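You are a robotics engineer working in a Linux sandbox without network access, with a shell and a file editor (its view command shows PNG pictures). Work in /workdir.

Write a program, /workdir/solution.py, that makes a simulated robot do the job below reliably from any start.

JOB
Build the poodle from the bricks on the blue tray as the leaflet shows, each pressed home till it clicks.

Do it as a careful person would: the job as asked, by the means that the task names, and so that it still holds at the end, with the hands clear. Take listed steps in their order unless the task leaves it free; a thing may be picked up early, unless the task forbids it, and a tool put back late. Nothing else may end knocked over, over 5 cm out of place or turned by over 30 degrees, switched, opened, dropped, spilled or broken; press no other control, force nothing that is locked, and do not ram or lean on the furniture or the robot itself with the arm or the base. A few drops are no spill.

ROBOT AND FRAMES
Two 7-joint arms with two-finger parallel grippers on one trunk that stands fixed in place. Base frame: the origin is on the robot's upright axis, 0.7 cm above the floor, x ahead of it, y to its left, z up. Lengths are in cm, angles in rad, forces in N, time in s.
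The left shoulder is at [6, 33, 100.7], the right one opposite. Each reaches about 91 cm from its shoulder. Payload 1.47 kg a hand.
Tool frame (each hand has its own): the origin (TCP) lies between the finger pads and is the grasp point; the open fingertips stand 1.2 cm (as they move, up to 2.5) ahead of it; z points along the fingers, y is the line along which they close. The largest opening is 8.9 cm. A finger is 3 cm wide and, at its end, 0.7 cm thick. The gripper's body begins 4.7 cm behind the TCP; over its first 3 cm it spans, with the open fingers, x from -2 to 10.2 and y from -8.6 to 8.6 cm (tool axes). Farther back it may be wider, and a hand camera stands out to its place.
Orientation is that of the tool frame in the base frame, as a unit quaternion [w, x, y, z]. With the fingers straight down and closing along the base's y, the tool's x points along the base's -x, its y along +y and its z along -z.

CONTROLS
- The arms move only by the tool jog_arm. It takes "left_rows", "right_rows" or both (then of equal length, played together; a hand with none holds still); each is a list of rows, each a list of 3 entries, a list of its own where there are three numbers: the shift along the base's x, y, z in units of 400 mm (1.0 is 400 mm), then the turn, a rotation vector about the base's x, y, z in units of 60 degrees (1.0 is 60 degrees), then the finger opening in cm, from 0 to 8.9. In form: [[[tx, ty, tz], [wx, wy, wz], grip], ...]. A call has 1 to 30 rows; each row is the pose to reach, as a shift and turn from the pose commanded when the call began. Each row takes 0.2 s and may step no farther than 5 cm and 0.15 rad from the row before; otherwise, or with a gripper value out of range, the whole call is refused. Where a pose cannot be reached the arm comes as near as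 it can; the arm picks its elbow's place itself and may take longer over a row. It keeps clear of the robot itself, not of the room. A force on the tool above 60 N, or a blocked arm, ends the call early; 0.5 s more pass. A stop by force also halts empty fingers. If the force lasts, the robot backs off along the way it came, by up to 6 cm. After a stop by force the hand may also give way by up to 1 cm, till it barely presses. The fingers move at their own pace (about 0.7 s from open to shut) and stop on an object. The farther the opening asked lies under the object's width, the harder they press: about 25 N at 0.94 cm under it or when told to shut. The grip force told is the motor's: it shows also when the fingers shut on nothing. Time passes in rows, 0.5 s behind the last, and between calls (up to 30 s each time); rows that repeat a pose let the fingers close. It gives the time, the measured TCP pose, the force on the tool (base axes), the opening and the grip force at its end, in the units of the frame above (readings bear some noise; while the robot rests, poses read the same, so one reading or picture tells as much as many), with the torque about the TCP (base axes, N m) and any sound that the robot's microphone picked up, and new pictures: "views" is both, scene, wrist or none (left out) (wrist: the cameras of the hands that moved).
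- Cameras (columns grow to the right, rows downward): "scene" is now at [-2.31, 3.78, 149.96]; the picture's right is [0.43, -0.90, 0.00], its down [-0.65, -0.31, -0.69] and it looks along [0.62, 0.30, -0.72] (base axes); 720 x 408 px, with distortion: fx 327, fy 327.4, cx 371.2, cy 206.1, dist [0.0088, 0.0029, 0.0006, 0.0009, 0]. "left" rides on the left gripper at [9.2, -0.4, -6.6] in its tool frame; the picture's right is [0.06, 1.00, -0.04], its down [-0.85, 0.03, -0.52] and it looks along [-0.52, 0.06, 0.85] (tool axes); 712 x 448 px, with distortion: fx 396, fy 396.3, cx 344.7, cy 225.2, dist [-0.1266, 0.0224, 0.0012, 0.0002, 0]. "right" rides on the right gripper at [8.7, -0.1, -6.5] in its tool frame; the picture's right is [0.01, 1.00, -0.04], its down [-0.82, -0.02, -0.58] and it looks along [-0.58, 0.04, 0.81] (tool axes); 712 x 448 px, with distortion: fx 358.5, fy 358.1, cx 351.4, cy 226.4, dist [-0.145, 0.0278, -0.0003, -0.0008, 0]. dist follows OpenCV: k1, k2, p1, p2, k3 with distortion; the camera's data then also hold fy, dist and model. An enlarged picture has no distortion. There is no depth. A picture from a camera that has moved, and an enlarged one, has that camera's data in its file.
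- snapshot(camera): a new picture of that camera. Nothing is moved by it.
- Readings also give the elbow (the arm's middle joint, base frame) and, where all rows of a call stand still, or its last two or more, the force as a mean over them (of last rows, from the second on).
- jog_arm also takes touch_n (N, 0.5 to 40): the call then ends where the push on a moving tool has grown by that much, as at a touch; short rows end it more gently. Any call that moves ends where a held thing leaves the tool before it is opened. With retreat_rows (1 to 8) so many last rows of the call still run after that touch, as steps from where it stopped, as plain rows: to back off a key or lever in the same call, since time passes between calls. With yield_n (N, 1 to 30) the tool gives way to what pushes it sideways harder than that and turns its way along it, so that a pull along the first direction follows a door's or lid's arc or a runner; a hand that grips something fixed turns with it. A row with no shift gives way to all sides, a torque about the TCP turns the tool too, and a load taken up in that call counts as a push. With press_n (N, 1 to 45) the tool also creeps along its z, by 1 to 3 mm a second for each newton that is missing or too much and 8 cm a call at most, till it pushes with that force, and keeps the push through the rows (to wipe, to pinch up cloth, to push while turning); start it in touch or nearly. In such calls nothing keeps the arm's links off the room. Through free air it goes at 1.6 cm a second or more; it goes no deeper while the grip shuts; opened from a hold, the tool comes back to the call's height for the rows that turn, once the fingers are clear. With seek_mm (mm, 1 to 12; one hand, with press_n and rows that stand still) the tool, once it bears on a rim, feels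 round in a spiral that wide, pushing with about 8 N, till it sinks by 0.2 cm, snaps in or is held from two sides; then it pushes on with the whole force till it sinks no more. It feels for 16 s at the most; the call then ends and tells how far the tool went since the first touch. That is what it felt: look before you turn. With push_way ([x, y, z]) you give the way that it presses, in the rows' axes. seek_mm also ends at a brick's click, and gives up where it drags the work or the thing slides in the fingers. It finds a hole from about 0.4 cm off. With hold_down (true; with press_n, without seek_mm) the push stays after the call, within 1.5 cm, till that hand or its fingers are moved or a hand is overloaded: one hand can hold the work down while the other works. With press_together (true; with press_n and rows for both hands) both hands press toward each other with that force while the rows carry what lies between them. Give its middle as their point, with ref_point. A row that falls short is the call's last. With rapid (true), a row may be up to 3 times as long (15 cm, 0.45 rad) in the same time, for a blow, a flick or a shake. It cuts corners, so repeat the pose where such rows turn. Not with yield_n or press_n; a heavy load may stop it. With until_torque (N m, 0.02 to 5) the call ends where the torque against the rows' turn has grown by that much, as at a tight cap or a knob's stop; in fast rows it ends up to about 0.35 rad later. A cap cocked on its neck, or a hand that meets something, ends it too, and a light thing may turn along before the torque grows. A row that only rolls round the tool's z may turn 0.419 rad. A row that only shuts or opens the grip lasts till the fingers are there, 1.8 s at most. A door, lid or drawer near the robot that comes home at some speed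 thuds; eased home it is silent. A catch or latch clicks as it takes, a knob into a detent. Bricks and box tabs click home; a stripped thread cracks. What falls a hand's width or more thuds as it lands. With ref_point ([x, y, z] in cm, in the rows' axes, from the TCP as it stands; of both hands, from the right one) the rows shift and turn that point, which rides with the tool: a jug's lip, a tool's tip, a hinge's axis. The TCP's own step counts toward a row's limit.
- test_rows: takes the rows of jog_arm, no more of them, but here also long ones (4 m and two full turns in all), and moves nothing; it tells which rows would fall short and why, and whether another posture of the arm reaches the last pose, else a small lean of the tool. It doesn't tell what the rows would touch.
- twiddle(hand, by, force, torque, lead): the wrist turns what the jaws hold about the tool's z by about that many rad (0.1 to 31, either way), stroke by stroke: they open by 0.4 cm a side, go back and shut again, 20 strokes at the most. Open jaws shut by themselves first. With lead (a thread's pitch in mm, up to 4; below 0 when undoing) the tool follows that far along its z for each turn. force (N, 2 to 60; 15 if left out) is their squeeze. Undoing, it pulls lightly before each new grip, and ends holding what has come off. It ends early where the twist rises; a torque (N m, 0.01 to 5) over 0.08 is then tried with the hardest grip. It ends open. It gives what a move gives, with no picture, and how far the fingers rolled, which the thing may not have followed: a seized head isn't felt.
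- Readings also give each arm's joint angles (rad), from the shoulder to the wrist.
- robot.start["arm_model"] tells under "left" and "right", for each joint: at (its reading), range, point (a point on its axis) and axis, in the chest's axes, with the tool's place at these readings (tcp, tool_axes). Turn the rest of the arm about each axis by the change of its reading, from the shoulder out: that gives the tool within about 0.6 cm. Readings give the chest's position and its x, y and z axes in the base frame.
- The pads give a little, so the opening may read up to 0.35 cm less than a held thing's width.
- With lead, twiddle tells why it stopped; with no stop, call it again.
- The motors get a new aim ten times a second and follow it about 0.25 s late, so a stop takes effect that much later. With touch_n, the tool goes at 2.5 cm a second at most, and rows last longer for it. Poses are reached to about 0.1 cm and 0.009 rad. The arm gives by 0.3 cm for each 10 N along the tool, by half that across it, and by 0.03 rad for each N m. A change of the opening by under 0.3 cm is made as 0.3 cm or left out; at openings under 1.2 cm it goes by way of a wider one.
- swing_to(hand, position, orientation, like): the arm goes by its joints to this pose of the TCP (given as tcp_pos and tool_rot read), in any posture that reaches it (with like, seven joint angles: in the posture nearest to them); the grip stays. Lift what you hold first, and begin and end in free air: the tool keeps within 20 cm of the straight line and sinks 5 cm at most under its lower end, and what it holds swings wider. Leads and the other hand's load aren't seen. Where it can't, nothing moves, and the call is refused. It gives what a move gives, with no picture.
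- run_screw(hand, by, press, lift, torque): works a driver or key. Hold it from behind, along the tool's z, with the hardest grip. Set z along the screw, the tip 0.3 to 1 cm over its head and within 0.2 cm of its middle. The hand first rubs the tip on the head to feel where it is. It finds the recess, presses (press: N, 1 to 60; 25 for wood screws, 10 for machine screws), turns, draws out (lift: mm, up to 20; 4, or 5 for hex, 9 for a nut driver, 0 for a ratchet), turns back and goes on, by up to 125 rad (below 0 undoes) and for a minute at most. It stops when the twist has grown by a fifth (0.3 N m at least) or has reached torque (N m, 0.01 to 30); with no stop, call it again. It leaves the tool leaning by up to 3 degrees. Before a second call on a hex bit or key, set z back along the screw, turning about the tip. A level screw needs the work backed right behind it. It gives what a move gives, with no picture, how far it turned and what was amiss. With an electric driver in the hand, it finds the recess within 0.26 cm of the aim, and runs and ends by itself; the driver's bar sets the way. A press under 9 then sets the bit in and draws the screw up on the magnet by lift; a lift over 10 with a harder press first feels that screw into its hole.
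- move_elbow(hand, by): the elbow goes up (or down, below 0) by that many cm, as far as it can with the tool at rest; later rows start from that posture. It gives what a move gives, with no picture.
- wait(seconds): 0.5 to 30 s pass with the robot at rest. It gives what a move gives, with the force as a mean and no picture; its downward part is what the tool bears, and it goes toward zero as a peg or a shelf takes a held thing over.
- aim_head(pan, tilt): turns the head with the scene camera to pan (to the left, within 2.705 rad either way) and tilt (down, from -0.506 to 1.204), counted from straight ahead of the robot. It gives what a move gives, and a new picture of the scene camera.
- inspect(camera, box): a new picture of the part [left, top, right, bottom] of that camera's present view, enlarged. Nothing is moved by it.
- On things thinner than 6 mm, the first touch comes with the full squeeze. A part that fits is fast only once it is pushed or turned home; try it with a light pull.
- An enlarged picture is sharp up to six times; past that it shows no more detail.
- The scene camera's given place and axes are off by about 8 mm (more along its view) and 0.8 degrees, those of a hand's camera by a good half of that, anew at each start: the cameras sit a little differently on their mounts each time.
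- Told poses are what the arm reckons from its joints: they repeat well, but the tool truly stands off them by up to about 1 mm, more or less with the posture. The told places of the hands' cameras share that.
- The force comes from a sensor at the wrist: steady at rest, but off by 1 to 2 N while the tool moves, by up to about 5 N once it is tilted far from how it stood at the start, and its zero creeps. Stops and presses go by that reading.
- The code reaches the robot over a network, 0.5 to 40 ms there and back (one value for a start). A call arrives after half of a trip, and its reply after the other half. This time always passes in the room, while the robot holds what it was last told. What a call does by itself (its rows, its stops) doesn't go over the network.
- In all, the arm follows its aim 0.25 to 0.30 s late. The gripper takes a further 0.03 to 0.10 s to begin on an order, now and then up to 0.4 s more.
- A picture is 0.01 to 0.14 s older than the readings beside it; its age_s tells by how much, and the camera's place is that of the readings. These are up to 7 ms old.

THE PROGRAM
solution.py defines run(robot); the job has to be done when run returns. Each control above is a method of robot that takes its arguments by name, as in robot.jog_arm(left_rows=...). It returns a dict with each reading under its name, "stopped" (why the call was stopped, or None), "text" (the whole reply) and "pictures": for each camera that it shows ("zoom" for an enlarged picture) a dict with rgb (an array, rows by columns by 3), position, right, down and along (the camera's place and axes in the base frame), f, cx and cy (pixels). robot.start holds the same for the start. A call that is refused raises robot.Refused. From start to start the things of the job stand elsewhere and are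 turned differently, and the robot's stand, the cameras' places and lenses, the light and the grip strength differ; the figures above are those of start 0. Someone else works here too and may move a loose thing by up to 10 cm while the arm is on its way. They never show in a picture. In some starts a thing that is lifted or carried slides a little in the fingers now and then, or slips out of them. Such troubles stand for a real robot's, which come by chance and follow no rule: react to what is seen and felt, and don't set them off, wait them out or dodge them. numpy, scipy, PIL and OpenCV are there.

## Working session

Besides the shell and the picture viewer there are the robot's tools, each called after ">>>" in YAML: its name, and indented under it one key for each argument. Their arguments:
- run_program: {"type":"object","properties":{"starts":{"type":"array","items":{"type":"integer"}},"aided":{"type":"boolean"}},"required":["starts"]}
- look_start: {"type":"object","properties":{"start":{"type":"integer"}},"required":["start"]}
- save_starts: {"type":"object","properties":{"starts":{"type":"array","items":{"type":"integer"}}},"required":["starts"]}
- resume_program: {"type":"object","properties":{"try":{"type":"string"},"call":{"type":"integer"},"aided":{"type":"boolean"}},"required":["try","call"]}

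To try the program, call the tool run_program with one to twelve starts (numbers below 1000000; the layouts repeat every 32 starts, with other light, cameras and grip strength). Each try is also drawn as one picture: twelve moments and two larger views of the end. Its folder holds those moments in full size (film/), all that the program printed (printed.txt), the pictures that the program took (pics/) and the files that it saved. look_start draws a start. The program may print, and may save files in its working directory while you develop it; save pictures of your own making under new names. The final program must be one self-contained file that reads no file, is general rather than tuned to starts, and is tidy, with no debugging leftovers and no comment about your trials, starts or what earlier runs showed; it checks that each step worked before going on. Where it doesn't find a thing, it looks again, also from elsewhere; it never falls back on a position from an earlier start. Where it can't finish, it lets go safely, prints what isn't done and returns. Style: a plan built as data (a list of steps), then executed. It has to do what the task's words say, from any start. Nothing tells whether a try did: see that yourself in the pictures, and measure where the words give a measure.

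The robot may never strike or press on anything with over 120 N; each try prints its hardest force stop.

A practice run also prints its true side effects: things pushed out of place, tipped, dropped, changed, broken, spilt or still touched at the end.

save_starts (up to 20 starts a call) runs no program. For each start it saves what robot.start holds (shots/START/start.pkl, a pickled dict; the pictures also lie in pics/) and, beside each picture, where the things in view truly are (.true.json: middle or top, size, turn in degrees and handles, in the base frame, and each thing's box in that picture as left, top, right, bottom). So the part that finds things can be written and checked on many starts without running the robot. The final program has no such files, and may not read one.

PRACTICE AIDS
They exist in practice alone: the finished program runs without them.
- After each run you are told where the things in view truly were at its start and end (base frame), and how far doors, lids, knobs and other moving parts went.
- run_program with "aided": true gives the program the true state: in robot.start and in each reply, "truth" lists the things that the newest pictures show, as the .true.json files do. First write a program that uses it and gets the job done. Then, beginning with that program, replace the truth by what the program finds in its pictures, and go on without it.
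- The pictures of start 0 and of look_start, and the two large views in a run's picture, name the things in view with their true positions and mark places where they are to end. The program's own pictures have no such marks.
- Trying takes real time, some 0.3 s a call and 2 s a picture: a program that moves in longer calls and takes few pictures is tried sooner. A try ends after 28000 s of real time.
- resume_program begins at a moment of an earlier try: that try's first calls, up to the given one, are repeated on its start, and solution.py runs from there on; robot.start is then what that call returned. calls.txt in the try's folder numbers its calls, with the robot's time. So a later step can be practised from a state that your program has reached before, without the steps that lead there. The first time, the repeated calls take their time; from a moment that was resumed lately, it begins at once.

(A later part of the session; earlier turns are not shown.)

```bash
cd /workdir && cat dev/p4_build.py
```

```text
# ---------------------------------------------------------------- the plan


def column_x(column):
    """Where a stud column lies along the base plate; they count from 0 at the tail's end."""
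    return (column - (BASE.columns - 1) / 2) * PITCH


@dataclass(frozen=True)
class Step:
    """One piece of the leaflet: where it sits, how many studs it takes, and where a finger can press on it."""
    part: str
    kind: Kind
    column: float
    level: float
    studs: int = 4
    press_at: tuple = (0,)
    crosswise: bool = False
    stand_off: float = 0.0

    @property
    def seat(self):
        return pose((column_x(self.column), 0, self.level), np.pi / 2 * self.crosswise)


PLAN = [
    Step("hind paw", ROUND, 1.5, PLATE),
    Step("front paw", ROUND, 5.5, PLATE),
    Step("hind leg", PINK_2X2, 1.5, PLATE + BRICK),
    Step("front leg", PINK_2X2, 5.5, PLATE + BRICK),
    Step("body", PINK_2X6, 3.5, PLATE + 2 * BRICK, studs=8, press_at=(0, -2, 2)),
    Step("tail", ROUND, 1.5, PLATE + 3 * BRICK),
    Step("chest", WHITE_2X3, 5.0, PLATE + 3 * BRICK, studs=6),
    Step("collar", TEAL_2X2, 5.5, PLATE + 4 * BRICK),
    Step("head", PINK_2X3, 6.0, 2 * PLATE + 4 * BRICK, press_at=(-0.5,)),
    Step("topknot", ROUND, 5.5, 2 * PLATE + 5 * BRICK),
    Step("nose", TILE, 7.0, 2 * PLATE + 5 * BRICK, studs=2, press_at=(0.6,), crosswise=True, stand_off=0.2),
]

# ---------------------------------------------------------------- choosing a grasp

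JAW_PLAY = 0.9
NO_ROOM = 30


def clearance(points, solids):
    return min([solid.distance(points).min() for solid in solids], default=9)


def squeeze_cost(gap, wanted):
    """Grows gently as a gap falls under what is wanted, and steeply once it is gone."""
    return 3 * max(1 - gap / wanted, 0) ** 2 + NO_ROOM * (gap < 0)


def strain(tool):
    """The cost of a pose near the end of the wrist's turn or of the arm's reach."""
    return squeeze_cost(2.85 - abs(twist_of(tool)), 0.4) + squeeze_cost(-overreach(tool), 0.3)


@dataclass
class Grasp:
    piece: Piece
    tool: np.ndarray
    held: np.ndarray
    width: float
    tip_height: float
    cost: float


def holds(kind):
    """The ways to hold a piece: (tool pose in the piece's frame, width between the jaws, tip height, cost)."""
    tip_height = 0.8 if kind.height > PLATE else 0.1
    for degrees in range(0, 360, 15 if kind.round else 90):
        across = degrees % 180 == 0
        width, length = 2 * (kind.half[::-1] if across else kind.half)
        for shift in (0, -0.2 * length, 0.2 * length) if width < 6 else ():
            for lean in (0, -0.08, 0.08, -0.16, 0.16, -0.28, 0.28):
                tips = pose(yaw=np.radians(degrees)) @ pose((shift, 0, tip_height + 1.5 * abs(np.sin(lean))))
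                tool = tips @ pose(turn=(0, lean, 0)) @ FINGERS_DOWN @ pose((0, 0, -fingertip(width)))
                cost = 8 * abs(lean) + 1.2 * (shift != 0) + 1.0 * (degrees % 90 != 0) + 1.0 * (abs(width - 3.2) > 1)
                yield tool, width, tip_height, cost


# ---------------------------------------------------------------- building

HOVER, POISE = 4.2, 0.7
WALL_BEYOND_TRAY = 4.2
PUSH_PER_STUD, MOST_PUSH = (3.4, 5.2), 15
TAMP_PER_STUD, MOST_TAMP = (7, 10), 44
STUD_SEARCH = [0.05 * np.sqrt(k) * np.array([np.cos(2.4 * k), -np.sin(2.4 * k), 0]) for k in range(9)]
ATTEMPTS = 3


class Builder:
    def __init__(self, robot):
        self.hand = Hand(robot)
        self.tray = None
        self.base = None
        self.built = [Piece(BASE, np.eye(4))]
        self.loose = []
        self.held = None
        self.laid_on = False

    # -- what is known

    @property
    def floor(self):
        return self.tray.frame[2, 3]

    @property
    def steps_left(self):
        return PLAN[len(self.built) - 1:]

    def missing(self):
        return Counter(step.kind for step in self.steps_left) - Counter(piece.kind for piece in self.loose)

    def on_floor(self, piece):
        return piece.position[2] < self.floor + 0.35

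    def model_solids(self):
        return [piece.moved(self.base).bounds() for piece in self.built]

    def model_corners(self, margin):
        return np.vstack([corners(piece.moved(self.base), margin) for piece in self.built])

    @property
    def safe_height(self):
        return max(self.model_corners(0)[:, 2].max() + 5, self.base[2, 3] + 8)

    def rim_solids(self):
        (x, y), t = self.tray.half, TRAY_RIM_WIDTH / 2
        return [Solid(self.tray.frame @ pose((side * a, side * b, 0)), np.array(half), -1, TRAY_RIM_HEIGHT)
                for side in (-1, 1) for a, b, half in ((x - t, 0, (t, y)), (0, y - t, (x, t)))]

    def wall_gap(self, points):
        return apply(inverse(self.tray.frame), points)[:, 0].min() + self.tray.half[0] + WALL_BEYOND_TRAY

    # -- moving about

    def off_the_wall(self, tool):
        if self.tray is None:
            return tool
        lacking = 1 - self.wall_gap(apply(tool, body_points(self.hand.opening)))
        return pose(self.tray.frame[:3, 0] * max(lacking, 0)) @ tool

    def travel(self, *goals, **options):
        """Rises clear of the model and crosses to the goals, at a height where nothing is in the way."""
        safe = self.safe_height
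        lifted = [within_reach(raised(tool, safe - tool[2, 3])) for tool in (self.hand.frame, goals[0])
                  if tool[2, 3] < safe - 0.5]
        poses = self.hand.path([*lifted, *goals])
        poses = [self.off_the_wall(tool) for tool in poses[:-1]] + poses[-1:]
        self.hand.mind_elbow(poses)
        self.hand.glide(*poses, rest=1, **options)

    def overview(self):
        """A wide picture of the whole tray."""
        self.travel(lookout(apply(self.base, (0, -5, 33)), yaw_of(self.base) + np.pi / 2), grip=WIDE_OPEN)
        return self.hand.look()

    # -- getting ready

    def find_plate_roughly(self):
        start = self.hand.position
        for shift in ((0, 0, 0), (0, -12, 6), (-6, -6, 10), (8, -18, 8)):
            if any(shift):
                self.hand.glide(lookout(start + shift), grip=WIDE_OPEN, rest=1)
            view = self.hand.look()
            try:
                _, (frame, half) = find_tray_and_plate(view, start[2] - 28)
            except Trouble:
                continue
            return raised(rescaled(frame, view.eye, BASE.half[0] / half[0]), -PLATE)
        raise Trouble("the blue tray with the green base plate was not found")

    def sight_plate(self):
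        view = self.hand.look(self.model_corners(1.5))
        fit = measure_bare_plate(view, self.base, self.hand.fingers_in(view))
        say('plate', six(fit.frame), fit.support)  #DBG
        if fit.support < 0.5:
            raise Trouble("the base plate's studs are not where its outline was")
        self.base = fit.frame
        return view.told, inverse(view.frame) @ fit.frame

    def feel_floor(self):
        """The height of the tray's floor, from a touch on the base plate's studs."""
        hand, jaws = self.hand, 3 * PITCH - 0.7
        touch = tool_pose(apply(self.base, (0, 0, BASE.top + fingertip(jaws))), yaw_of(self.base))
        hand.glide(raised(touch, 1.6), grip=jaws)
        felt = hand.move(raised(touch, -1.6), stride=0.15, touch_n=3)
        floor = hand.position[2] - fingertip(jaws) - BASE.top
        hand.move(raised(hand.frame, 10), grip=WIDE_OPEN, stride=2, rest=1)
        if not felt:
            raise Trouble("the base plate was not felt")
        return floor

    def calibrate(self):
        """Finds the camera's true place on the hand from views of the plate from all sides."""
        wide = self.overview()
        self.base = raised(find_tray_and_plate(wide, self.base[2, 3] + PLATE)[1][0], -PLATE)
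        self.sight_plate()
        sights = []
        for x, y, turn in ((0, 2, 1.3), (-2, 0, -np.pi), (0, -2, -np.pi / 2), (3, 0, 0)):
            self.travel(tool_pose(apply(self.base, (x, y, 11)), yaw_of(self.base) + turn))
            sights.append(self.sight_plate())
        floor = self.feel_floor()
        sights.append(self.sight_plate())

        def misfit(values):
            correction, plate = pose(values[:3], turn=values[3:6]), pose((*values[6:8], floor), values[8])
            errors = [inverse(plate) @ told @ correction @ seen for told, seen in sights]
            return np.r_[np.ravel([(error[:3, 3] / 0.06, turn_of(error) / 0.003) for error in errors]),
                         values[:3] / 0.5, values[3:6] / 0.01]

        result = least_squares(misfit, np.r_[np.zeros(6), self.base[:2, 3], yaw_of(self.base)])
        say('calib', result.x, floor, np.abs(result.fun).max())  #DBG
        if np.abs(result.fun).max() > 5:
            raise Trouble("the views of the base plate do not agree")
        self.hand.correction = pose(result.x[:3], turn=result.x[3:6])
        self.base = pose((*result.x[6:8], floor), result.x[8])
        wide.frame = wide.told @ self.hand.correction
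        (frame, half), _ = find_tray_and_plate(wide, floor + TRAY_RIM_HEIGHT / 2)
        self.tray = Solid(raised(frame, -TRAY_RIM_HEIGHT / 2), half, -50, 50)
        say('tray', six(self.tray.frame), half)  #DBG

    def get_ready(self):
        if self.base is None:
            self.hand.tuck_in_elbow()
            self.base = self.find_plate_roughly()
        self.calibrate()

    # -- finding the pieces

    def scan(self, area, half):
        """Looks at a part of the tray and notes the pieces there."""
        outline = half * [[1, 0], [-1, 0], [0, 1], [0, -1]]
        view = self.hand.look(apply(area, np.r_[at_height(outline, 0), at_height(outline, ROUND.top)]))
        found = find_loose_pieces(view, self.tray, area, half + 2, self.hand.fingers_in(view) + self.model_solids())
        found = [piece for piece in found if clearance(piece.position, self.model_solids()[:1]) > 0.5]
        self.loose = found + [old for old in self.loose if clearance(old.position, [p.bounds() for p in found]) > 0.5]
        say('scan', [(p.kind.name, p.position.round(1).tolist()) for p in found])  #DBG
        return found

    def survey(self):
        """Looks over the tray, part by part, till every piece that is still needed has been seen."""
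        quarter = self.tray.half / 2
        for parts in (((-1, -1), (1, -1), (1, 1), (-1, 1)), ((-1, 0), (1, 0), (0, 0.6), (0, -1))):
            areas = [self.tray.frame @ pose((*(quarter - 0.5) * part, 0)) for part in parts]
            while areas and self.missing():
                areas.sort(key=lambda frame: -np.linalg.norm(frame[:3, 3] - self.hand.position))
                area = areas.pop()
                position = apply(area, (-0.3 * apply(inverse(self.tray.frame), area[:3, 3])[0], -4, 28))
                self.travel(lookout(position, yaw_of(area) + np.pi / 2), grip=WIDE_OPEN)
                self.scan(area, quarter + (5, 4))

    def look_closely(self, piece, heading):
        """Goes over a piece and measures it and its neighbours."""
        over = tool_pose(piece.position + (0, 0, 14), heading)
        self.travel(self.off_the_wall(within_reach(over, piece.position)), grip=6.0)
        if not self.on_floor(piece):
            return piece
        self.loose.remove(piece)
        area = pose(at_height(piece.position[:2], self.floor), heading)
        same = [other for other in self.scan(area, np.full(2, piece.kind.half[0] + 3.5)) if other.kind == piece.kind]
        if not same:
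            raise Trouble(f"the {piece.kind.name} is no longer where it was")
        return min(same, key=lambda other: np.linalg.norm(other.position - piece.position))

    # -- picking up

    def obstacles(self, position, but=None):
        near = [piece for piece in self.loose if piece is not but and np.linalg.norm(piece.position - position) < 13]
        return [piece.bounds() for piece in near] + self.rim_solids() + self.model_solids()

    def crowding(self, tool, opening, obstacles):
        """The cost of the hand standing there; beyond the tray are a wall, the leaflet and toys."""
        body = apply(tool, body_points(opening))
        right, far = apply(inverse(self.tray.frame), body).max(0)[:2] - self.tray.half
        return (squeeze_cost(clearance(apply(tool, finger_points(opening)), obstacles), 0.6)
                + squeeze_cost(clearance(body, self.model_solids()), 2) + squeeze_cost(self.wall_gap(body), 1.5)
                + squeeze_cost(4 - right, 3) + squeeze_cost(7.5 - far, 4))

    def placing_cost(self, seat, tool, opening):
        """The fingers need room on the model, and the camera a free view, best from the tail's side."""
        model, eye = self.model_solids(), (tool @ self.hand.mount)[:3, 3]
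        return (squeeze_cost(clearance(apply(tool, finger_points(opening)), model[1:]) + 0.1, 0.4)
                + 4 * np.mean(np.any([solid.hides(corners(seat, 0), eye, -0.5) for solid in model], 0))
                + 0.3 * (tool[:3, 0] @ self.base[:3, 0] + 1) + strain(tool))

    def choose_grasp(self, piece, step=None):
        """The hold that leaves most room where the piece lies, and on the model if a step is given."""
        obstacles, best = self.obstacles(piece.position, but=piece), None
        for hold, width, tip_height, cost in sorted(holds(piece.kind), key=lambda way: way[3]):
            if best and cost > best.cost:
                break
            heading = heading_of(self.hand.frame)
            if step:
                seat = Piece(step.kind, self.base @ step.seat)
                heading = heading_of(seat.frame @ hold)
                cost += self.placing_cost(seat, seat.frame @ hold, width + JAW_PLAY)
            for turn in np.arange(0, 6.2, piece.kind.symmetry):
                tool = piece.frame @ pose(yaw=turn) @ hold
                total = cost + strain(tool) + 0.1 * abs(heading_of(tool) - heading)
                if not best or total < best.cost:
                    total += self.crowding(tool, width + JAW_PLAY, obstacles)
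                if not best or total < best.cost:
                    best = Grasp(piece, tool, inverse(hold), width, tip_height, total)
        return best

    def select(self, step):
        """Finds the piece of the step's kind that is easiest to take, or lies on the model, and how to take it."""
        self.survey()
        grasps = [self.choose_grasp(piece, step) for piece in self.loose if piece.kind == step.kind]
        if not grasps:
            raise Trouble(f"no {step.kind.name} stands on the tray")
        grasp = min(grasps, key=lambda option: (self.on_floor(option.piece), option.cost))
        return self.choose_grasp(self.look_closely(grasp.piece, heading_of(grasp.tool)), step)

    def make_room(self, piece):
        """Moves a piece that can't be taken as it lies, or else a neighbour of it, to a free spot."""
        for other in sorted(self.loose, key=lambda loose: np.linalg.norm(loose.position - piece.position))[:3]:
            grasp = self.choose_grasp(other)
            if grasp.cost < NO_ROOM:
                self.pick_up(grasp)
                return self.set_down()
        raise Trouble(f"there is no room for the fingers beside the {piece.kind.name}")

    def fetch(self, step):
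        for _ in range(3):
            grasp = self.select(step)
            if grasp.cost < NO_ROOM:
                return self.pick_up(grasp)
            self.make_room(grasp.piece)
        raise Trouble(f"the {step.kind.name} can't be taken in the way that its seat needs")

    def pick_up(self, grasp):
        hand, piece, opening = self.hand, grasp.piece, grasp.width + JAW_PLAY
        say('grasp', six(FINGERS_DOWN @ grasp.held), 'cost', grasp.cost, 'twist', twist_of(grasp.tool), 'over', overreach(grasp.tool))  #DBG
        above = raised(grasp.tool, ROUND.top + 0.5 - grasp.tip_height)
        self.travel(within_reach(raised(above, 5)), above, grip=opening)
        self.loose.remove(piece)
        view = hand.look(corners(piece, 1))
        fit = measure(view, piece, ON_TRAY, hand.fingers_in(view) + self.model_solids())
        say('above', six(inverse(piece.frame) @ fit.frame), fit.support)  #DBG
        if fit.support < 0.45 or offset_between(piece, fit.frame) > 0.35:
            raise Trouble(f"the {piece.kind.name} is no longer where it was")
        goal = grasp.tool
        if grasp.tip_height < 0.5 and self.on_floor(piece):
            if not hand.move(raised(goal, -0.6), stride=0.3, touch_n=3) or hand.position[2] > goal[2, 3] + 0.2:
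                raise Trouble("the fingertips did not meet the tray beside the piece")
            say('tray felt at', hand.position[2] - goal[2, 3])  #DBG
            lift = grasp.tip_height + max(fingertip(grasp.width) - fingertip(opening), 0)
            hand.move(raised(goal, hand.position[2] + lift - goal[2, 3]))
        else:
            hand.glide(goal, stride=0.5, touch_n=4)
        hand.move(grip=0)
        if abs(hand.opening - grasp.width) > 0.35:
            raise Trouble("the fingers did not close on the piece")
        self.held = Piece(piece.kind, inverse(hand.frame) @ goal @ grasp.held)
        self.held.frame[1, 3] = 0
        hand.glide(above)

    def set_down(self):
        """Stands the held piece on a free spot of the tray."""
        held, hand = self.held, self.hand

        def cost(piece):
            tool, obstacles = piece.frame @ inverse(held.frame), self.obstacles(piece.position)
            return (strain(tool) + self.crowding(tool, hand.opening + JAW_PLAY, obstacles)
                    + 2 * squeeze_cost(clearance(np.r_[corners(piece, 0), [piece.position]], obstacles) - 1, 3)
                    + 0.02 * np.linalg.norm(piece.position - self.tray.frame[:3, 3]))

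        piece = min((Piece(held.kind, self.tray.frame @ pose((x, y, 0), quarter * np.pi / 2))
                     for x in range(-18, 19, 3) for y in range(-11, 11, 3) for quarter in range(4)), key=cost)
        say('set down', piece.position, cost(piece))  #DBG
        tool = piece.frame @ inverse(held.frame)
        self.travel(within_reach(raised(tool, self.safe_height - tool[2, 3])))
        hand.move(raised(tool, 1), raised(tool, -0.5), stride=0.5, touch_n=3)
        self.let_go()
        self.loose.append(piece)

    def let_go(self):
        self.held = None
        self.hand.move(grip=self.hand.opening + JAW_PLAY)
        self.hand.move(raised(self.hand.frame, 5))

    # -- putting on

    def blockers_in(self, view):
        carried = [self.held.moved(self.hand.frame_in(view)).bounds()] if self.held else []
        return self.hand.fingers_in(view) + carried

    def measure_held(self):
        view = self.hand.look(corners(self.held.moved(self.hand.frame), 1.2))
        tool, kind = self.hand.frame_in(view), self.held.kind
        freedom = (0.3, 0.3, 0.05, 0.02, 0.02, 0.02) if kind.smooth else ANYHOW
        fit = measure(view, self.held.moved(tool), freedom, self.hand.fingers_in(view) + self.model_solids())
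        say('held', six(FINGERS_DOWN @ inverse(tool) @ fit.frame), 'change', six(inverse(tool @ self.held.frame) @ fit.frame), fit.support)  #DBG
        if fit.support < 0.45:
            raise Trouble("the piece does not sit in the fingers as it should")
        self.held = Piece(kind, inverse(tool) @ fit.frame)

    def look_at_model(self, *ignored):
        """Measures where the model stands, since it slides on the tray as it is worked on."""
        view = self.hand.look(self.model_corners(0.7))
        fit = fit_model(view, self.built, self.base, ON_TRAY, [*self.blockers_in(view), *ignored])
        say('model', six(fit.frame), 'change', six(inverse(self.base) @ fit.frame), fit.support)  #DBG
        if fit.support < 0.55:
            raise Trouble("the model is not where it was")
        self.base = fit.frame

    def find_model_again(self):
        wide = self.overview()
        try:
            self.look_at_model()
        except Trouble:
            outline = find_tray_and_plate(wide, self.floor + PLATE)[1][0]
            self.base = facing(raised(outline, -PLATE), yaw_of(self.base))
            self.look_at_model()

    def aim(self, step, offset):
        """The tool's pose that holds the piece so far from its seat."""
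        return self.base @ pose(offset) @ step.seat @ inverse(self.held.frame)

    def line_up(self, step):
        """Brings the held piece just over its studs, by the camera."""
        self.travel(self.aim(step, (step.stand_off, 0, HOVER)))
        self.measure_held()
        self.look_at_model()
        self.hand.glide(*(self.aim(step, (step.stand_off, 0, height)) for height in (HOVER - 0.5, POISE)),
                        stride=0.5, rest=1, touch_n=4)
        self.measure_held()

    def press_on(self, step, offset):
        """Presses the piece till it clicks, but no harder than the grip bears; tells whether it took the studs."""
        hand, home = self.hand, self.aim(step, offset)
        hand.sounds["click"] = 0
        hand.move(*[raised(home, POISE)] * 2, raised(home, -0.3), stride=0.1, touch_n=3)
        say('touch', (hand.frame - self.aim(step, (0, 0, 0)))[:3, 3])  #DBG
        for force in PUSH_PER_STUD:
            if not hand.sounds["click"]:
                hand.push_down(min(force * step.studs, MOST_PUSH))
        hand.ease_off()
        say('pressed', (hand.frame - home)[:3, 3])  #DBG
        return hand.position[2] < home[2, 3] + 0.31

    def lifts_model(self):
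        """Draws the piece up a little; if the model clings to it, puts both down again."""
        hand = self.hand
        hand.glide(raised(hand.frame, 1.3), stride=0.5)
        view = hand.look(self.model_corners(1))
        fit = best_of(fit_model(view, self.built, raised(self.base, height), ON_TRAY, self.blockers_in(view))
                      for height in (0, 1.2))
        lifted = fit.support < 0.55 or fit.frame[2, 3] > self.floor + 0.5
        say('lifted', lifted, six(fit.frame), fit.support)  #DBG
        if lifted:
            hand.move(raised(hand.frame, -1.5), stride=0.2, touch_n=3)
        return lifted

    def put_on(self, step):
        """Tries again a little to the side rather than force the piece onto the tops of the studs."""
        for offset in STUD_SEARCH:
            self.line_up(step)
            if self.press_on(step, offset) or self.lifts_model():
                break
        self.laid_on = True
        self.let_go()

    # -- pressing home

    def tamp(self, pieces, column, force):
        """Presses with shut fingers on the highest of the pieces at that column."""
        hand, x = self.hand, column_x(column)
        top = max(piece.position[2] + piece.kind.top for piece in pieces
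                  if piece.bounds().distance((x, 0, piece.position[2])) < 0.5)
        tool = tool_pose(apply(self.base, (x, 0, top + fingertip(0))), yaw_of(self.base))
        self.travel(raised(tool, 2), grip=0)
        if not hand.move(raised(tool, -0.5), stride=0.25, touch_n=3):
            raise Trouble("the model was not felt under the fingers")
        hand.push_down(min(force, MOST_TAMP), rest=5)
        say('tamped', (hand.frame - tool)[:3, 3], dict(hand.sounds))  #DBG
        hand.ease_off()
        hand.move(raised(hand.frame, 1))
        hand.move(raised(hand.frame, 3), grip=6.0)

    def look_at_seat(self, step):
        """The step's piece as it is seen on or near its seat, and how far off the seat it is."""
        seated = Piece(step.kind, step.seat)
        self.look_at_model(seated.moved(self.base).bounds())
        view = self.hand.look(corners(seated.moved(self.base), 2))
        fit = best_of(measure(view, seated.moved(raised(self.base, height)), ON_TRAY if step.kind.smooth else ANYHOW,
                              self.blockers_in(view) + self.model_solids()) for height in (0, 0.35))
        offset = offset_between(seated.moved(self.base), fit.frame)
        say('seated', six(inverse(self.base @ step.seat) @ fit.frame), fit.support, offset)  #DBG
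        if fit.support < 0.45:
            self.laid_on = False
            raise Trouble("the piece is not on its seat")
        return Piece(step.kind, fit.frame), offset

    def press_home(self, step):
        """Sees that the piece is home, and presses it down from above if it is not or has not clicked."""
        seated = Piece(step.kind, step.seat)
        piece, offset = self.look_at_seat(step)
        for force, shift in product(TAMP_PER_STUD, step.press_at):
            if offset < 0.7 and (offset > 0.18 or not self.hand.sounds["click"]):
                self.tamp([seated], step.column + shift, force * step.studs)
                piece, offset = self.look_at_seat(step)
        self.laid_on = False
        if offset > 0.25:
            self.loose.append(piece)
            raise Trouble("the piece does not go home")
        self.built.append(seated)

    def mend(self, step):
        """After the pop of a joint that came undone, presses on the newest piece and then over each paw."""
        sounds = self.hand.sounds
        if sounds["pop"]:
            self.tamp(self.built, step.column + step.press_at[0], PUSH_PER_STUD[-1] * step.studs)
            pops = sounds["pop"]
            for paw in PLAN[:2]:
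                self.look_at_model()
                self.tamp(self.built, paw.column, TAMP_PER_STUD[-1] * paw.studs)
            sounds["pop"] -= pops
            self.look_at_model()
        if sounds["pop"]:
            raise Trouble("a joint came undone again")

    # -- the whole job

    def carry_out(self, step):
        say('=====', step.part)  #DBG
        if step in self.steps_left:
            if self.laid_on:
                self.travel(tool_pose(apply(self.base @ step.seat, (0, 0, 9)), yaw_of(self.base)))
            else:
                self.fetch(step)
                self.put_on(step)
            self.press_home(step)
        self.mend(step)

    def empty_hand(self):
        """Stands the piece on the tray if the fingers still hold it, and opens them."""
        self.hand.look()  #DBG
        if self.held:
            self.hand.move(rest=4)
        if self.held and self.hand.opening > 0.3:
            self.set_down()
        else:
            self.let_go()

    def insist(self, what, action, *arguments):
        """Does the action, and starts it over after any trouble."""
        for attempt in range(ATTEMPTS):
            try:
                if attempt:
                    self.empty_hand()
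                if attempt and self.tray:
                    self.find_model_again()
                return action(*arguments)
            except Trouble as trouble:
                print(f"{what}: {trouble}")
                say('TROUBLE', trouble)  #DBG
        raise Trouble(f"{what} failed {ATTEMPTS} times")

    def stand_clear(self):
        self.empty_hand()
        if self.tray:
            self.find_model_again()


def run(robot):
    park_right_hand(robot)
    builder = Builder(robot)
    to_do = list(PLAN)
    try:
        builder.insist("getting ready", builder.get_ready)
        while to_do:
            builder.insist(to_do[0].part, builder.carry_out, to_do[0])
            to_do.pop(0)
    except Trouble as trouble:
        print(f"Giving up: {trouble}.")
    try:
        builder.stand_clear()
    except Trouble as trouble:
        print(f"The last look at the model failed: {trouble}.")
    print(f"Not done: {', '.join(step.part for step in to_do)}." if to_do else "All pieces are pressed home.")
```

```bash
cd /workdir && cat dev/spy.py dev/exp3.py dev/t11.py dev/cases.py dev/t12.py dev/sum.sh dev/tr.sh dev/show.py; ls; ls runs* | head -50
```

```text
import pickle as _pk, sys as _sys, traceback as _tb
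class Spy:
    """dev only: logs all calls"""
    def __init__(s, robot):
        s._r = robot; s.start = robot.start; s.Refused = robot.Refused; s.n = 0; s.log = []; s.out = open('trace.txt', 'w')
        s.note('start', {}, robot.start)
    def note(s, name, kw, r):
        pics = {c: dict(p, rgb=cv2.imencode('.png', np.asarray(p['rgb']))[1]) for c, p in r.get('pictures', {}).items() if c in ('left', 'zoom')}
        who = '/'.join([f.name for f in _tb.extract_stack() if f.filename == _tb.extract_stack()[-1].filename and f.name not in ('note', 'call', 'run', 'real_run', 'move', '__init__')][-3:])
        s.log.append(dict(n=s.n, name=name, who=who, kw=kw, r=dict(r, pictures=pics)))
        k = {a: (np.round(b, 2).tolist() if not isinstance(b, str) else b) for a, b in kw.items() if 'rows' not in a and a not in ('box', 'camera')}
        rows = kw.get('left_rows')
        extra = [l for l in r['text'].split('\n') if not l.startswith(('right', 'chest', 'head', 'left_', 'left joints', 't:', 'left mean'))] if name != 'inspect' else ''
        print(s.n, r.get('t'), who, name if name != 'jog_arm' else '', k or '', ('d=%s g=%.1f' % ((np.array(rows[-1][0]) * 40).round(2).tolist(), rows[-1][2])) if rows else '',
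              *([] if name in ('inspect', 'snapshot', 'test_rows') else ['p', r.get('left_tcp_pos'), 'F', r.get('left_wrist_force'), 'w', r.get('left_gripper_width')]), *(['el', np.round(r['left_elbow']).astype(int).tolist()] if name in ('move_elbow','swing_to') or who.endswith('travel') else []), extra or '', file=s.out, flush=True)
    def __getattr__(s, name):
        def call(**kw):
            r = getattr(s._r, name)(**kw); s.n += 1; s.note(name, kw, r); return r
        return call
def say(*a):
    print('   #', *[np.round(x, 3).tolist() if isinstance(x, (np.ndarray, float, np.floating)) else x for x in a], file=SPY.out, flush=True)
def six(T): return np.r_[T[:3,3].round(2), np.degrees(turn_of(T)).round(1)]
real_run = run
def run(robot):
    global SPY
    SPY = Spy(robot)
    try: real_run(SPY)
    finally: _pk.dump(SPY.log, open('log.pkl', 'wb'))


def run(robot):
    import pickle
    rng = np.random.default_rng(int(abs(robot.start["left_tcp_pos"][0]) * 1000))
    park_right_hand(robot)
    b = Builder(robot); hand = b.hand; cases = []
    b.insist("ready", b.get_ready)
    n = int(rng.choice([1, 2, 4, 5]))
    try:
        for step in PLAN[:n]:
            b.insist(step.part, b.carry_out, step)
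        b.survey()
        for i, step in enumerate(PLAN[n:]):
            try:
                b.fetch(step)
            except Trouble as t:
                print(t); b.empty_hand(); b.fetch(step)
            origin = hand.position
            b.missing = lambda: Counter()
            if i == 0:
                tool = b.aim(step, (rng.normal() * 0.5, rng.normal() * 0.5, HOVER))
            elif i in (2, 4):
                tool = tool_pose(at_height(apply(b.base, (5.5 if i == 2 else -6, rng.uniform(-3, 3), 0))[:2], b.safe_height + 1), heading_of(hand.frame))
            else:
                tool = tool_pose(at_height(origin[:2] * 0.9 + 0.1 * b.tray.frame[:2, 3], b.floor + 11), bearing(origin) - np.pi)
                tool = tool @ pose(turn=(0, rng.uniform(0.7, 1.15), 0))
            b.travel(within_reach(tool))
            place = at_height(b.held.moved(hand.frame).position[:2], b.floor)
            hand.move(grip=WIDE_OPEN); b.held = None
            hand.move(raised(hand.frame, 5))
            views = []
            for k in range(4):
                heading = bearing(place) + WRIST_MIDDLE + (k - 1.5) * np.pi / 2
                over = tool_pose(at_height(place[:2], max(b.floor + 17, b.safe_height)), heading) @ pose((4, 0, 0))
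                b.travel(b.off_the_wall(within_reach(over)), grip=WIDE_OPEN)
                view = hand.look(place + np.array([[x, y, z] for x, y in ((9, 0), (-9, 0), (0, 9), (0, -9)) for z in (0, 3)]))
                views.append(robot.n)
            truth = robot.log[-1]['r'].get('truth')
            cases.append(dict(part=step.part, views=views, place=place, corr=hand.correction, mount=hand.mount, base=b.base, n=n,
                              tray=(b.tray.frame, b.tray.half), loose=[(p.kind.name, p.frame) for p in b.loose], truth=truth))
    finally:
        pickle.dump(cases, open('cases.pkl', 'wb'))
    b.overview()
from cases import *
from solution import *
import solution as S,time
from multiprocessing import Pool
np.set_printoptions(precision=2,suppress=True,linewidth=200)
K={k.name:k for k in (ROUND,PINK_2X2,PINK_2X3,PINK_2X6,WHITE_2X3,TEAL_2X2,TILE)}
C=cases()
def one(i):
    c=C[i]; t0=time.process_time()
    kind=[s for s in PLAN if s.part==c['part']][0].kind
    tray=Solid(c['tray'][0],c['tray'][1],0,0.8)
    known=[Piece(BASE,c['base'])]+[Piece(s.kind,c['base']@s.seat) for s in PLAN[:c['n']]]+[Piece(K[n],f) for n,f in c['loose']]
    if c['n']==4 and c['part']!='body': known.append(Piece(PINK_2X6,raised(c['base']@PLAN[4].seat,.4)))
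    V=[View(p,c['corr'],finger_solids(told_camera_pose(p)@inverse(c['mount']),8.9)) for p in c['pics']]
    O=[Outline(v,kind,tray,known) for v in V]
    place,vote=likeliest_place(O,kind,tray)
    tr=min([t for t in c['truth'] if kind.colour in t['name']] or [dict(centre=[0,0,0],tilt=0)],key=lambda t:np.linalg.norm(t['centre']-place))
    F=[(v,f.support,f.frame,(f.support-.45)*f.edges) for f,v in zip(*fit_fallen_piece(O,kind,place))]; m=max(f[0] for f in F)
    F.sort(key=lambda f:-(f[3]-1000*(f[0]<0.85*m))); f=F[0]; mid=apply(f[2],(0,0,kind.top/2))
    tilt=lambda f:np.degrees(np.arccos(np.clip(f[2][2,2],-1,1)))
    riv=([g for g in F if g[2][:3,2]@f[2][:3,2]<0.7]+[f])[0]
    txt='%2d %-8s vote %.2f perr %.1f | votes %.2f net %4.0f sup %.2f err %s tilt %3.0f true %3.0f | rival %.2f %4.0f %.2f t%3.0f | %.0fs'%(i,c['part'],vote,np.linalg.norm(tr['centre']-place),f[0],f[3],f[1],mid-tr['centre'],tilt(f),tr['tilt'],riv[0],riv[3],riv[1],tilt(riv),time.process_time()-t0)
    j=np.argmax([o.votes[o.cover(apply(f[2],kind.hull))].sum() for o in O]); im=draw(S,V[j],[Piece(kind,np.eye(4))],f[2]); px=V[j].project(mid)
    vm=cv2.cvtColor(cv2.resize(np.uint8(127+120*O[j].votes),im.shape[1::-1]),8)
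    return txt,np.hstack([cv2.getRectSubPix(x,(150,150),tuple(np.clip(px,0,440*np.array([1.6,1])))) for x in (im,vm)])
with Pool(2) as P: R=P.map(one,[int(a) for a in sys.argv[1:]] or [i for i in range(len(C)) if i not in (1,8,9)])
for r in R: print(r[0])
sheet([r[1] for r in R],'/workdir/dev/b.png',5,1)
import sys,glob,pickle; sys.path[:0]=['/workdir','/workdir/dev']
from dbg import *
def cases():
    out=[]
    for f in sorted(glob.glob('/workdir/runs/015_*/cases.pkl')):
        run=f.split('/')[-2]; M=load(run)
        for c in pickle.load(open(f,'rb')):
            out.append(dict(c,run=run,pics=[pic(M[n]) for n in c['views']]))
    return out
if __name__=='__main__':
    C=cases(); print(len(C)); print(str(C[0]['truth'])[:700])
    ims=[]
    for i,c in enumerate(C):
        im=c['pics'][1]['rgb'][:,:,::-1].copy(); cv2.putText(im,'%d %s'%(i,c['part']),(5,50),0,1.8,(0,0,255),4); ims.append(im)
    sheet(ims,'/workdir/dev/b.png',6,0.36)
import sys,pickle; sys.path.insert(0,'/workdir')
from solution import *
np.set_printoptions(precision=1,suppress=True,linewidth=200)
st=pickle.load(open('/workdir/shots/0/start.pkl','rb')); ch=Chain(st); print(ch.limits.T)
class H(Hand):
    def __init__(s): pass
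h=H()
for spot in ((45,40),(45,20),(55,35),(55,15),(62,10),(62,30)):
    row=[]
    for tw in (-2.6,-2.1,-1.3,-0.54,0.3,1.03,1.8,2.6):
        q=np.array(ELBOW_INWARD); h.commanded=ch.forward(q)[0]
        a=within_reach(tool_pose((*spot,103),bearing(spot)+WRIST_MIDDLE+tw))
        for p in h.path([a]): q=ch.follow(q,p)
        h.commanded=a; b=tool_pose((*spot,103),bearing(spot)+WRIST_MIDDLE+tw)@pose(turn=(0,1.0,0))
        P=h.path([b,raised(b,-10)]); l0=ch.leeway(q,P)
        if l0<0: q=max(ch.swivels(q),key=lambda x:ch.leeway(x,P))
        l=ch.leeway(q,P)
        for p in P: q=ch.follow(q,p)
        t,e,_=ch.forward(q)
        row.append('%4.0f j6 %4.1f e%3.0f%s'%(l,q[5],e[2],'!' if np.abs(t-p).max()>.1 else ' '))
    print(spot,'|'.join(row))
#!/bin/bash
# one-screen summary of presses for runs with this number
for r in /workdir/runs/$1_*; do t=$r/trace.txt; echo "$(basename $r) pops $(grep -c 'heard.*pop' $t) leant $(grep -c leant $t) short $(grep -c -i 'short' $t) setdown $(grep -c '# set down' $t) calib $(grep '# calib' $t | awk '{print $NF}' | tr '\n' ' ') maxseat $(grep '# seated' $t | awk '{print $NF}' | sort -n | tail -1) minsup held $(grep '# held' $t | awk '{print $NF}' | sort -n | head -1) model $(grep '# model' $t | awk '{print $NF}' | sort -n | head -1) above $(grep '# above' $t | awk '{print $NF}' | sort -n | head -1)"
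echo "   clicks: $(grep -E 'heard: |# lifted|TROUBLE' $t | sed -E "s/.*# lifted (.).*/L\1/; s/.*TROUBLE.*/T!/; s/.*'(press|touch)_n': ([0-9]+).*heard: ([a-z, ]*).*/\2\3/; s/click//; s/.*heard: /h/" | tr '\n' ' ')"; done
#!/bin/bash
# compact trace: tr.sh RUN
grep -v -E ' (inspect|snapshot) ' /workdir/runs/$1/trace.txt | sed -E "s/ \(left hand\): the force on the tool changed.*//; s/[a-z_]+\/[a-z_]+\/([a-z_]+)/\1/; s/, 'yield_n.*\]\}//; s/  +/ /g; s/, /,/g" | cut -c1-${2:-200}
import sys; sys.path.insert(0,'/workdir/dev')
from dbg import *
M=load(sys.argv[1]); ns=[n for n in M if M[n]['r']['pictures']]
sel=[ns[int(a)] if a.startswith('-') else int(a) for a in sys.argv[2:]]
print(sel); sheet([pic(M[n])['rgb'][:,:,::-1] for n in sel],'/workdir/dev/b.png',min(3,len(sel)) if len(sel)!=4 else 2,0.7 if len(sel)>2 else 1)
dev
pics
runs
shots
solution.py
start0
002_start1
004_start0
004_start1
005_start2
005_start3
005_start39
005_start41
005_start5
006_start0
007_start0
008_start0
009_start0
010_start7
011_start0
011_start1
011_start17
011_start3
012_start0
012_start10
012_start12
012_start17
012_start18
012_start3
012_start8
012_start9
013_start0
013_start12
013_start13
013_start19
013_start2
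013_start3
013_start4
013_start9
014_start1
014_start10
014_start11
014_start14
014_start15
014_start16
014_start17
014_start18
014_start5
014_start6
014_start7
014_start8
015_start32
015_start35
015_start39
015_start41
015_start44
```

```bash
cd /workdir && diff dev/bak014/p3_hand.py dev/p3_hand.py; diff dev/bak014/p4_build.py dev/p4_build.py; cat dev/dbg.py; nproc; free -g
```

```text
import cv2,numpy as np
def draw(S,view,pieces,frame,blockers=(),im=None,k=1):
    if im is None:
        im=np.clip(np.exp(view.log)-10,0,255).astype(np.uint8)[:,:,::-1].copy(); im=cv2.resize(im,None,fx=k,fy=k)
    e=S.visible_edges(view,pieces,frame)
    if len(e)==0: return im
    px,n,sh,cl,sc=S.match_edges(view,e,frame,0.04)
    for p,s,c in zip(px,sh,cl):
        ok=abs(s)<max(1,0.02*sc) and c>0.1
        cv2.circle(im,tuple(np.round(((p+.5)*k-.5)*16).astype(int)),16,(0,255,255) if ok else (0,0,255),-1,cv2.LINE_AA,4)
    return im
def sheet(ims,path,cols=3,f=1):
    ims=[cv2.resize(i,None,fx=f,fy=f,interpolation=cv2.INTER_AREA) for i in ims]
    h=min(i.shape[0] for i in ims); w=min(i.shape[1] for i in ims); ims=[i[:h,:w] for i in ims]
    while len(ims)%cols: ims.append(ims[0]*0)
    cv2.imwrite(path,np.vstack([np.hstack(ims[i:i+cols]) for i in range(0,len(ims),cols)]))
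import pickle
def load(run):
    L=pickle.load(open(f'/workdir/runs/{run}/log.pkl','rb'))
    return {l['n']:l for l in L}
def pic(l):
    p=list(l['r']['pictures'].values())[0]
    return dict(p,rgb=cv2.imdecode(p['rgb'],1))
2
               total        used        free      shared  buff/cache   available
Mem:               3           0           3           0           0           3
Swap:              0           0           0
```

```bash
cd /workdir && python3 dev/t12.py; dev/tr.sh 014_start5 170 | sed -n '/front paw/,$p' | head -40; cat runs/014_start5/printed.txt | head; ls runs/014_start5
```

```text
[[-3.1 -2.  -3.1 -0.1 -3.1 -1.7 -3.1]
 [ 3.1  2.1  3.1  3.2  3.1  3.1  3.1]]
(45, 40)   -9 j6  1.9 e126 | -10 j6  1.5 e129 |  -1 j6  1.0 e130 |   5 j6  0.4 e122 |   1 j6  0.3 e118 |   1 j6  1.2 e125 |   7 j6  1.8 e117 |   2 j6  2.2 e116 
(45, 20)  -10 j6  1.8 e125 | -10 j6  1.5 e129 |  -0 j6  1.0 e130 |   8 j6  0.5 e120 |   2 j6  0.3 e116 |   2 j6  1.1 e118 |   0 j6  1.8 e115 |   2 j6  2.3 e113 
(55, 35)  -13 j6  1.9 e121 | -11 j6  1.5 e126 |  -7 j6  0.8 e130 |  -3 j6  0.2 e129 |  -2 j6  0.2 e119 |  -7 j6  1.6 e126 |   1 j6  2.0 e112 | -10 j6  2.5 e107!
(55, 15)  -15 j6  1.9 e118 | -12 j6  1.5 e125 |  -8 j6  0.8 e130 |  -8 j6 -0.6 e129 |  -7 j6  0.9 e129 |   0 j6  1.2 e117 |  -3 j6  2.1 e110 | -11 j6  2.8 e105!
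(62, 10)  -18 j6  2.0 e105!| -18 j6  1.4 e119 | -12 j6  0.7 e127 |  -9 j6 -0.5 e127 |  -9 j6  0.9 e127 |   0 j6  1.3 e115 |  -8 j6  2.1 e106!| -29 j6  2.6 e110!
(62, 30)  -16 j6  2.0 e113 | -14 j6  1.5 e123 |  -9 j6  0.8 e129 |  -7 j6 -0.6 e128 |  -8 j6  0.9 e129 |  -8 j6  1.6 e122 |  -6 j6  2.1 e107!| -28 j6  2.8 e105!
 # ===== front paw
51 67.9 glide d=[-6.45,-21.85,5.13] g=6.0 p [42.35,-2.03,103.79] F [0.2,0.1,0.2] w 6.04 
 # scan [('white round brick',[42.4,-2.0,89.8])]
 # grasp [0.0,0.0,-3.26,0.0,0.0,0.0] cost 0.064 twist 1.01 over -17.447
53 69.4 glide d=[0.02,0.05,-8.67] g=4.1 p [42.37,-1.93,95.07] F [0.1,-0.1,0.1] w 4.03 
 # above [0.03,-0.02,-0.0,-0.1,0.0,-0.1] 0.879
55 71.0 glide {'touch_n': 4} d=[0.01,-0.01,-2.04] g=4.1 p [42.44,-1.95,93.05] F [0.1,-0.1,0.2] w 4.03 
56 72.0 pick_up d=[0.0,0.0,0.0] g=0.0 p [42.44,-1.94,93.05] F [0.0,-0.1,0.2] w 3.17 
57 72.7 glide d=[-0.03,-0.02,2.06] g=0.0 p [42.33,-1.98,95.06] F [0.0,0.0,0.1] w 3.17 
58 74.7 glide d=[5.6,15.47,2.86] g=0.0 p [48.0,13.53,97.94] F [0.1,-0.1,0.1] w 0.0 ['stopped in row 7 (left hand): the held thing left the tool; the commanded pose is now
 # TROUBLE stopped in row 7 (left hand): the held thing left the tool; the commanded pose is now the measured one
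60 76.3 insist/empty_hand d=[0.0,0.0,0.0] g=0.0 p [48.0,13.52,97.94] F [0.1,-0.1,0.1] w 0.0 
61 77.2 let_go d=[0.0,0.0,0.0] g=0.9 p [48.0,13.52,97.94] F [0.1,-0.2,0.1] w 0.99 
62 78.2 let_go d=[0.0,0.0,5.0] g=0.9 p [48.01,13.54,102.96] F [0.1,-0.1,-0.2] w 0.99 
63 81.3 glide d=[-4.77,2.28,19.9] g=8.9 p [43.28,15.84,122.88] F [0.1,-0.1,0.1] w 8.88 
 # model [48.19,15.09,89.82,0.1,0.1,-98.4] change [-0.05,-0.01,-0.03,-0.0,0.1,0.1] 0.92
 # ===== front paw
66 83.4 glide d=[-0.18,-8.72,-5.03] g=8.9 p [43.06,7.08,117.8] F [0.0,0.1,0.1] w 8.88 
 # scan []
68 85.4 glide d=[15.78,-2.36,0.01] g=8.9 p [58.85,4.75,117.76] F [0.0,-0.2,0.1] w 8.88 
 # scan [('pink 2x6 brick',[67.0,12.5,89.8]),('pink 2x2 brick',[54.9,-3.2,89.8]),('pink 2x2 brick',[61.6,2.0,89.8]),('teal 2x2 plate',[60.8,-3.8,89.8])]
70 87.8 glide d=[2.61,17.41,0.01] g=8.9 p [61.45,22.17,117.84] F [0.0,0.0,0.1] w 8.88 
 # scan [('pink 2x6 brick',[67.0,12.6,89.7]),('pink 2x3 brick',[66.8,31.0,89.8]),('white 2x3 brick',[66.1,23.7,89.8]),('white round brick',[61.2,33.2,89.8])]
72 89.9 glide d=[-15.78,2.36,-0.0] g=8.9 p [45.63,24.51,117.81] F [0.1,0.0,0.0] w 8.88 
 # scan [('white round brick',[56.8,35.3,89.8]),('white round brick',[61.2,33.2,89.8]),('black 1x2 tile',[46.5,36.8,89.8])]
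74 91.8 glide d=[-1.3,-8.71,0.0] g=8.9 p [44.37,15.75,117.82] F [0.1,0.2,0.1] w 8.88 
 # scan [('pink 2x2 brick',[54.9,-3.1,89.8])]
76 93.9 glide d=[12.62,-1.89,0.0] g=8.9 p [56.98,13.89,117.84] F [-0.2,-0.2,0.3] w 8.88 
 # scan [('pink 2x6 brick',[67.0,12.6,89.8]),('pink 2x2 brick',[61.6,2.1,89.8]),('white 2x3 brick',[66.1,23.7,89.8]),('teal 2x2 plate',[60.8,-3.8,89.9])]
78 95.9 glide d=[-6.04,-7.99,-0.0] g=8.9 p [50.9,5.85,117.88] F [0.1,0.0,0.2] w 8.88 
 # scan [('pink 2x3 brick',[66.2,12.5,89.9]),('pink 2x2 brick',[54.9,-3.1,89.8]),('pink 2x2 brick',[61.6,2.1,89.8]),('teal 2x2 plate',[60.9,-3.8,89.8])]
80 98.4 glide d=[2.62,17.42,-0.01] g=8.9 p [53.52,23.35,117.83] F [0.2,-0.2,0.0] w 8.88 
 # scan [('pink 2x3 brick',[66.9,31.0,89.8]),('white 2x3 brick',[66.1,23.7,89.8]),('white round brick',[61.2,33.2,89.8]),('white round brick',[56.8,35.4,89.8])]
82 102.3 glide d=[4.13,5.33,-7.6] g=6.0 p [57.68,28.7,110.24] F [-0.1,-0.2,0.4] w 5.97 
83 105.2 glide d=[3.5,4.51,-6.43] g=6.0 p [61.16,33.2,103.77] F [0.0,0.0,0.2] w 5.97 
 # scan [('white round brick',[61.1,33.2,89.8])]
 # grasp [0.0,0.0,-3.26,0.0,0.0,0.0] cost 0.148 twist -0.596 over -12.996
85 106.8 glide d=[-0.06,-0.0,-8.7] g=4.1 p [61.16,33.16,95.12] F [0.1,-0.2,0.3] w 4.09 
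 # above [0.02,0.02,0.01,0.0,-0.1,-0.1] 0.861
87 108.4 glide {'touch_n': 4} d=[-0.0,0.0,-2.05] g=4.1 p [61.16,33.18,93.05] F [0.1,0.0,0.3] w 4.09 
front paw: stopped in row 7 (left hand): the held thing left the tool; the commanded pose is now the measured one
front paw: stopped in row 6 (left hand): the force on the tool changed by as much as was asked; the commanded pose now lies on the row's line, as far along as the tool got
front paw: stopped in row 7 (left hand): the force on the tool changed by as much as was asked; the commanded pose now lies on the row's line, as far along as the tool got
Giving up: front paw failed 3 times.
Not done: front paw, hind leg, front leg, body, tail, chest, collar, head, topknot, nose.
calls.txt
film
film.png
log.pkl
pics
printed.txt
solution.py
trace.txt
```

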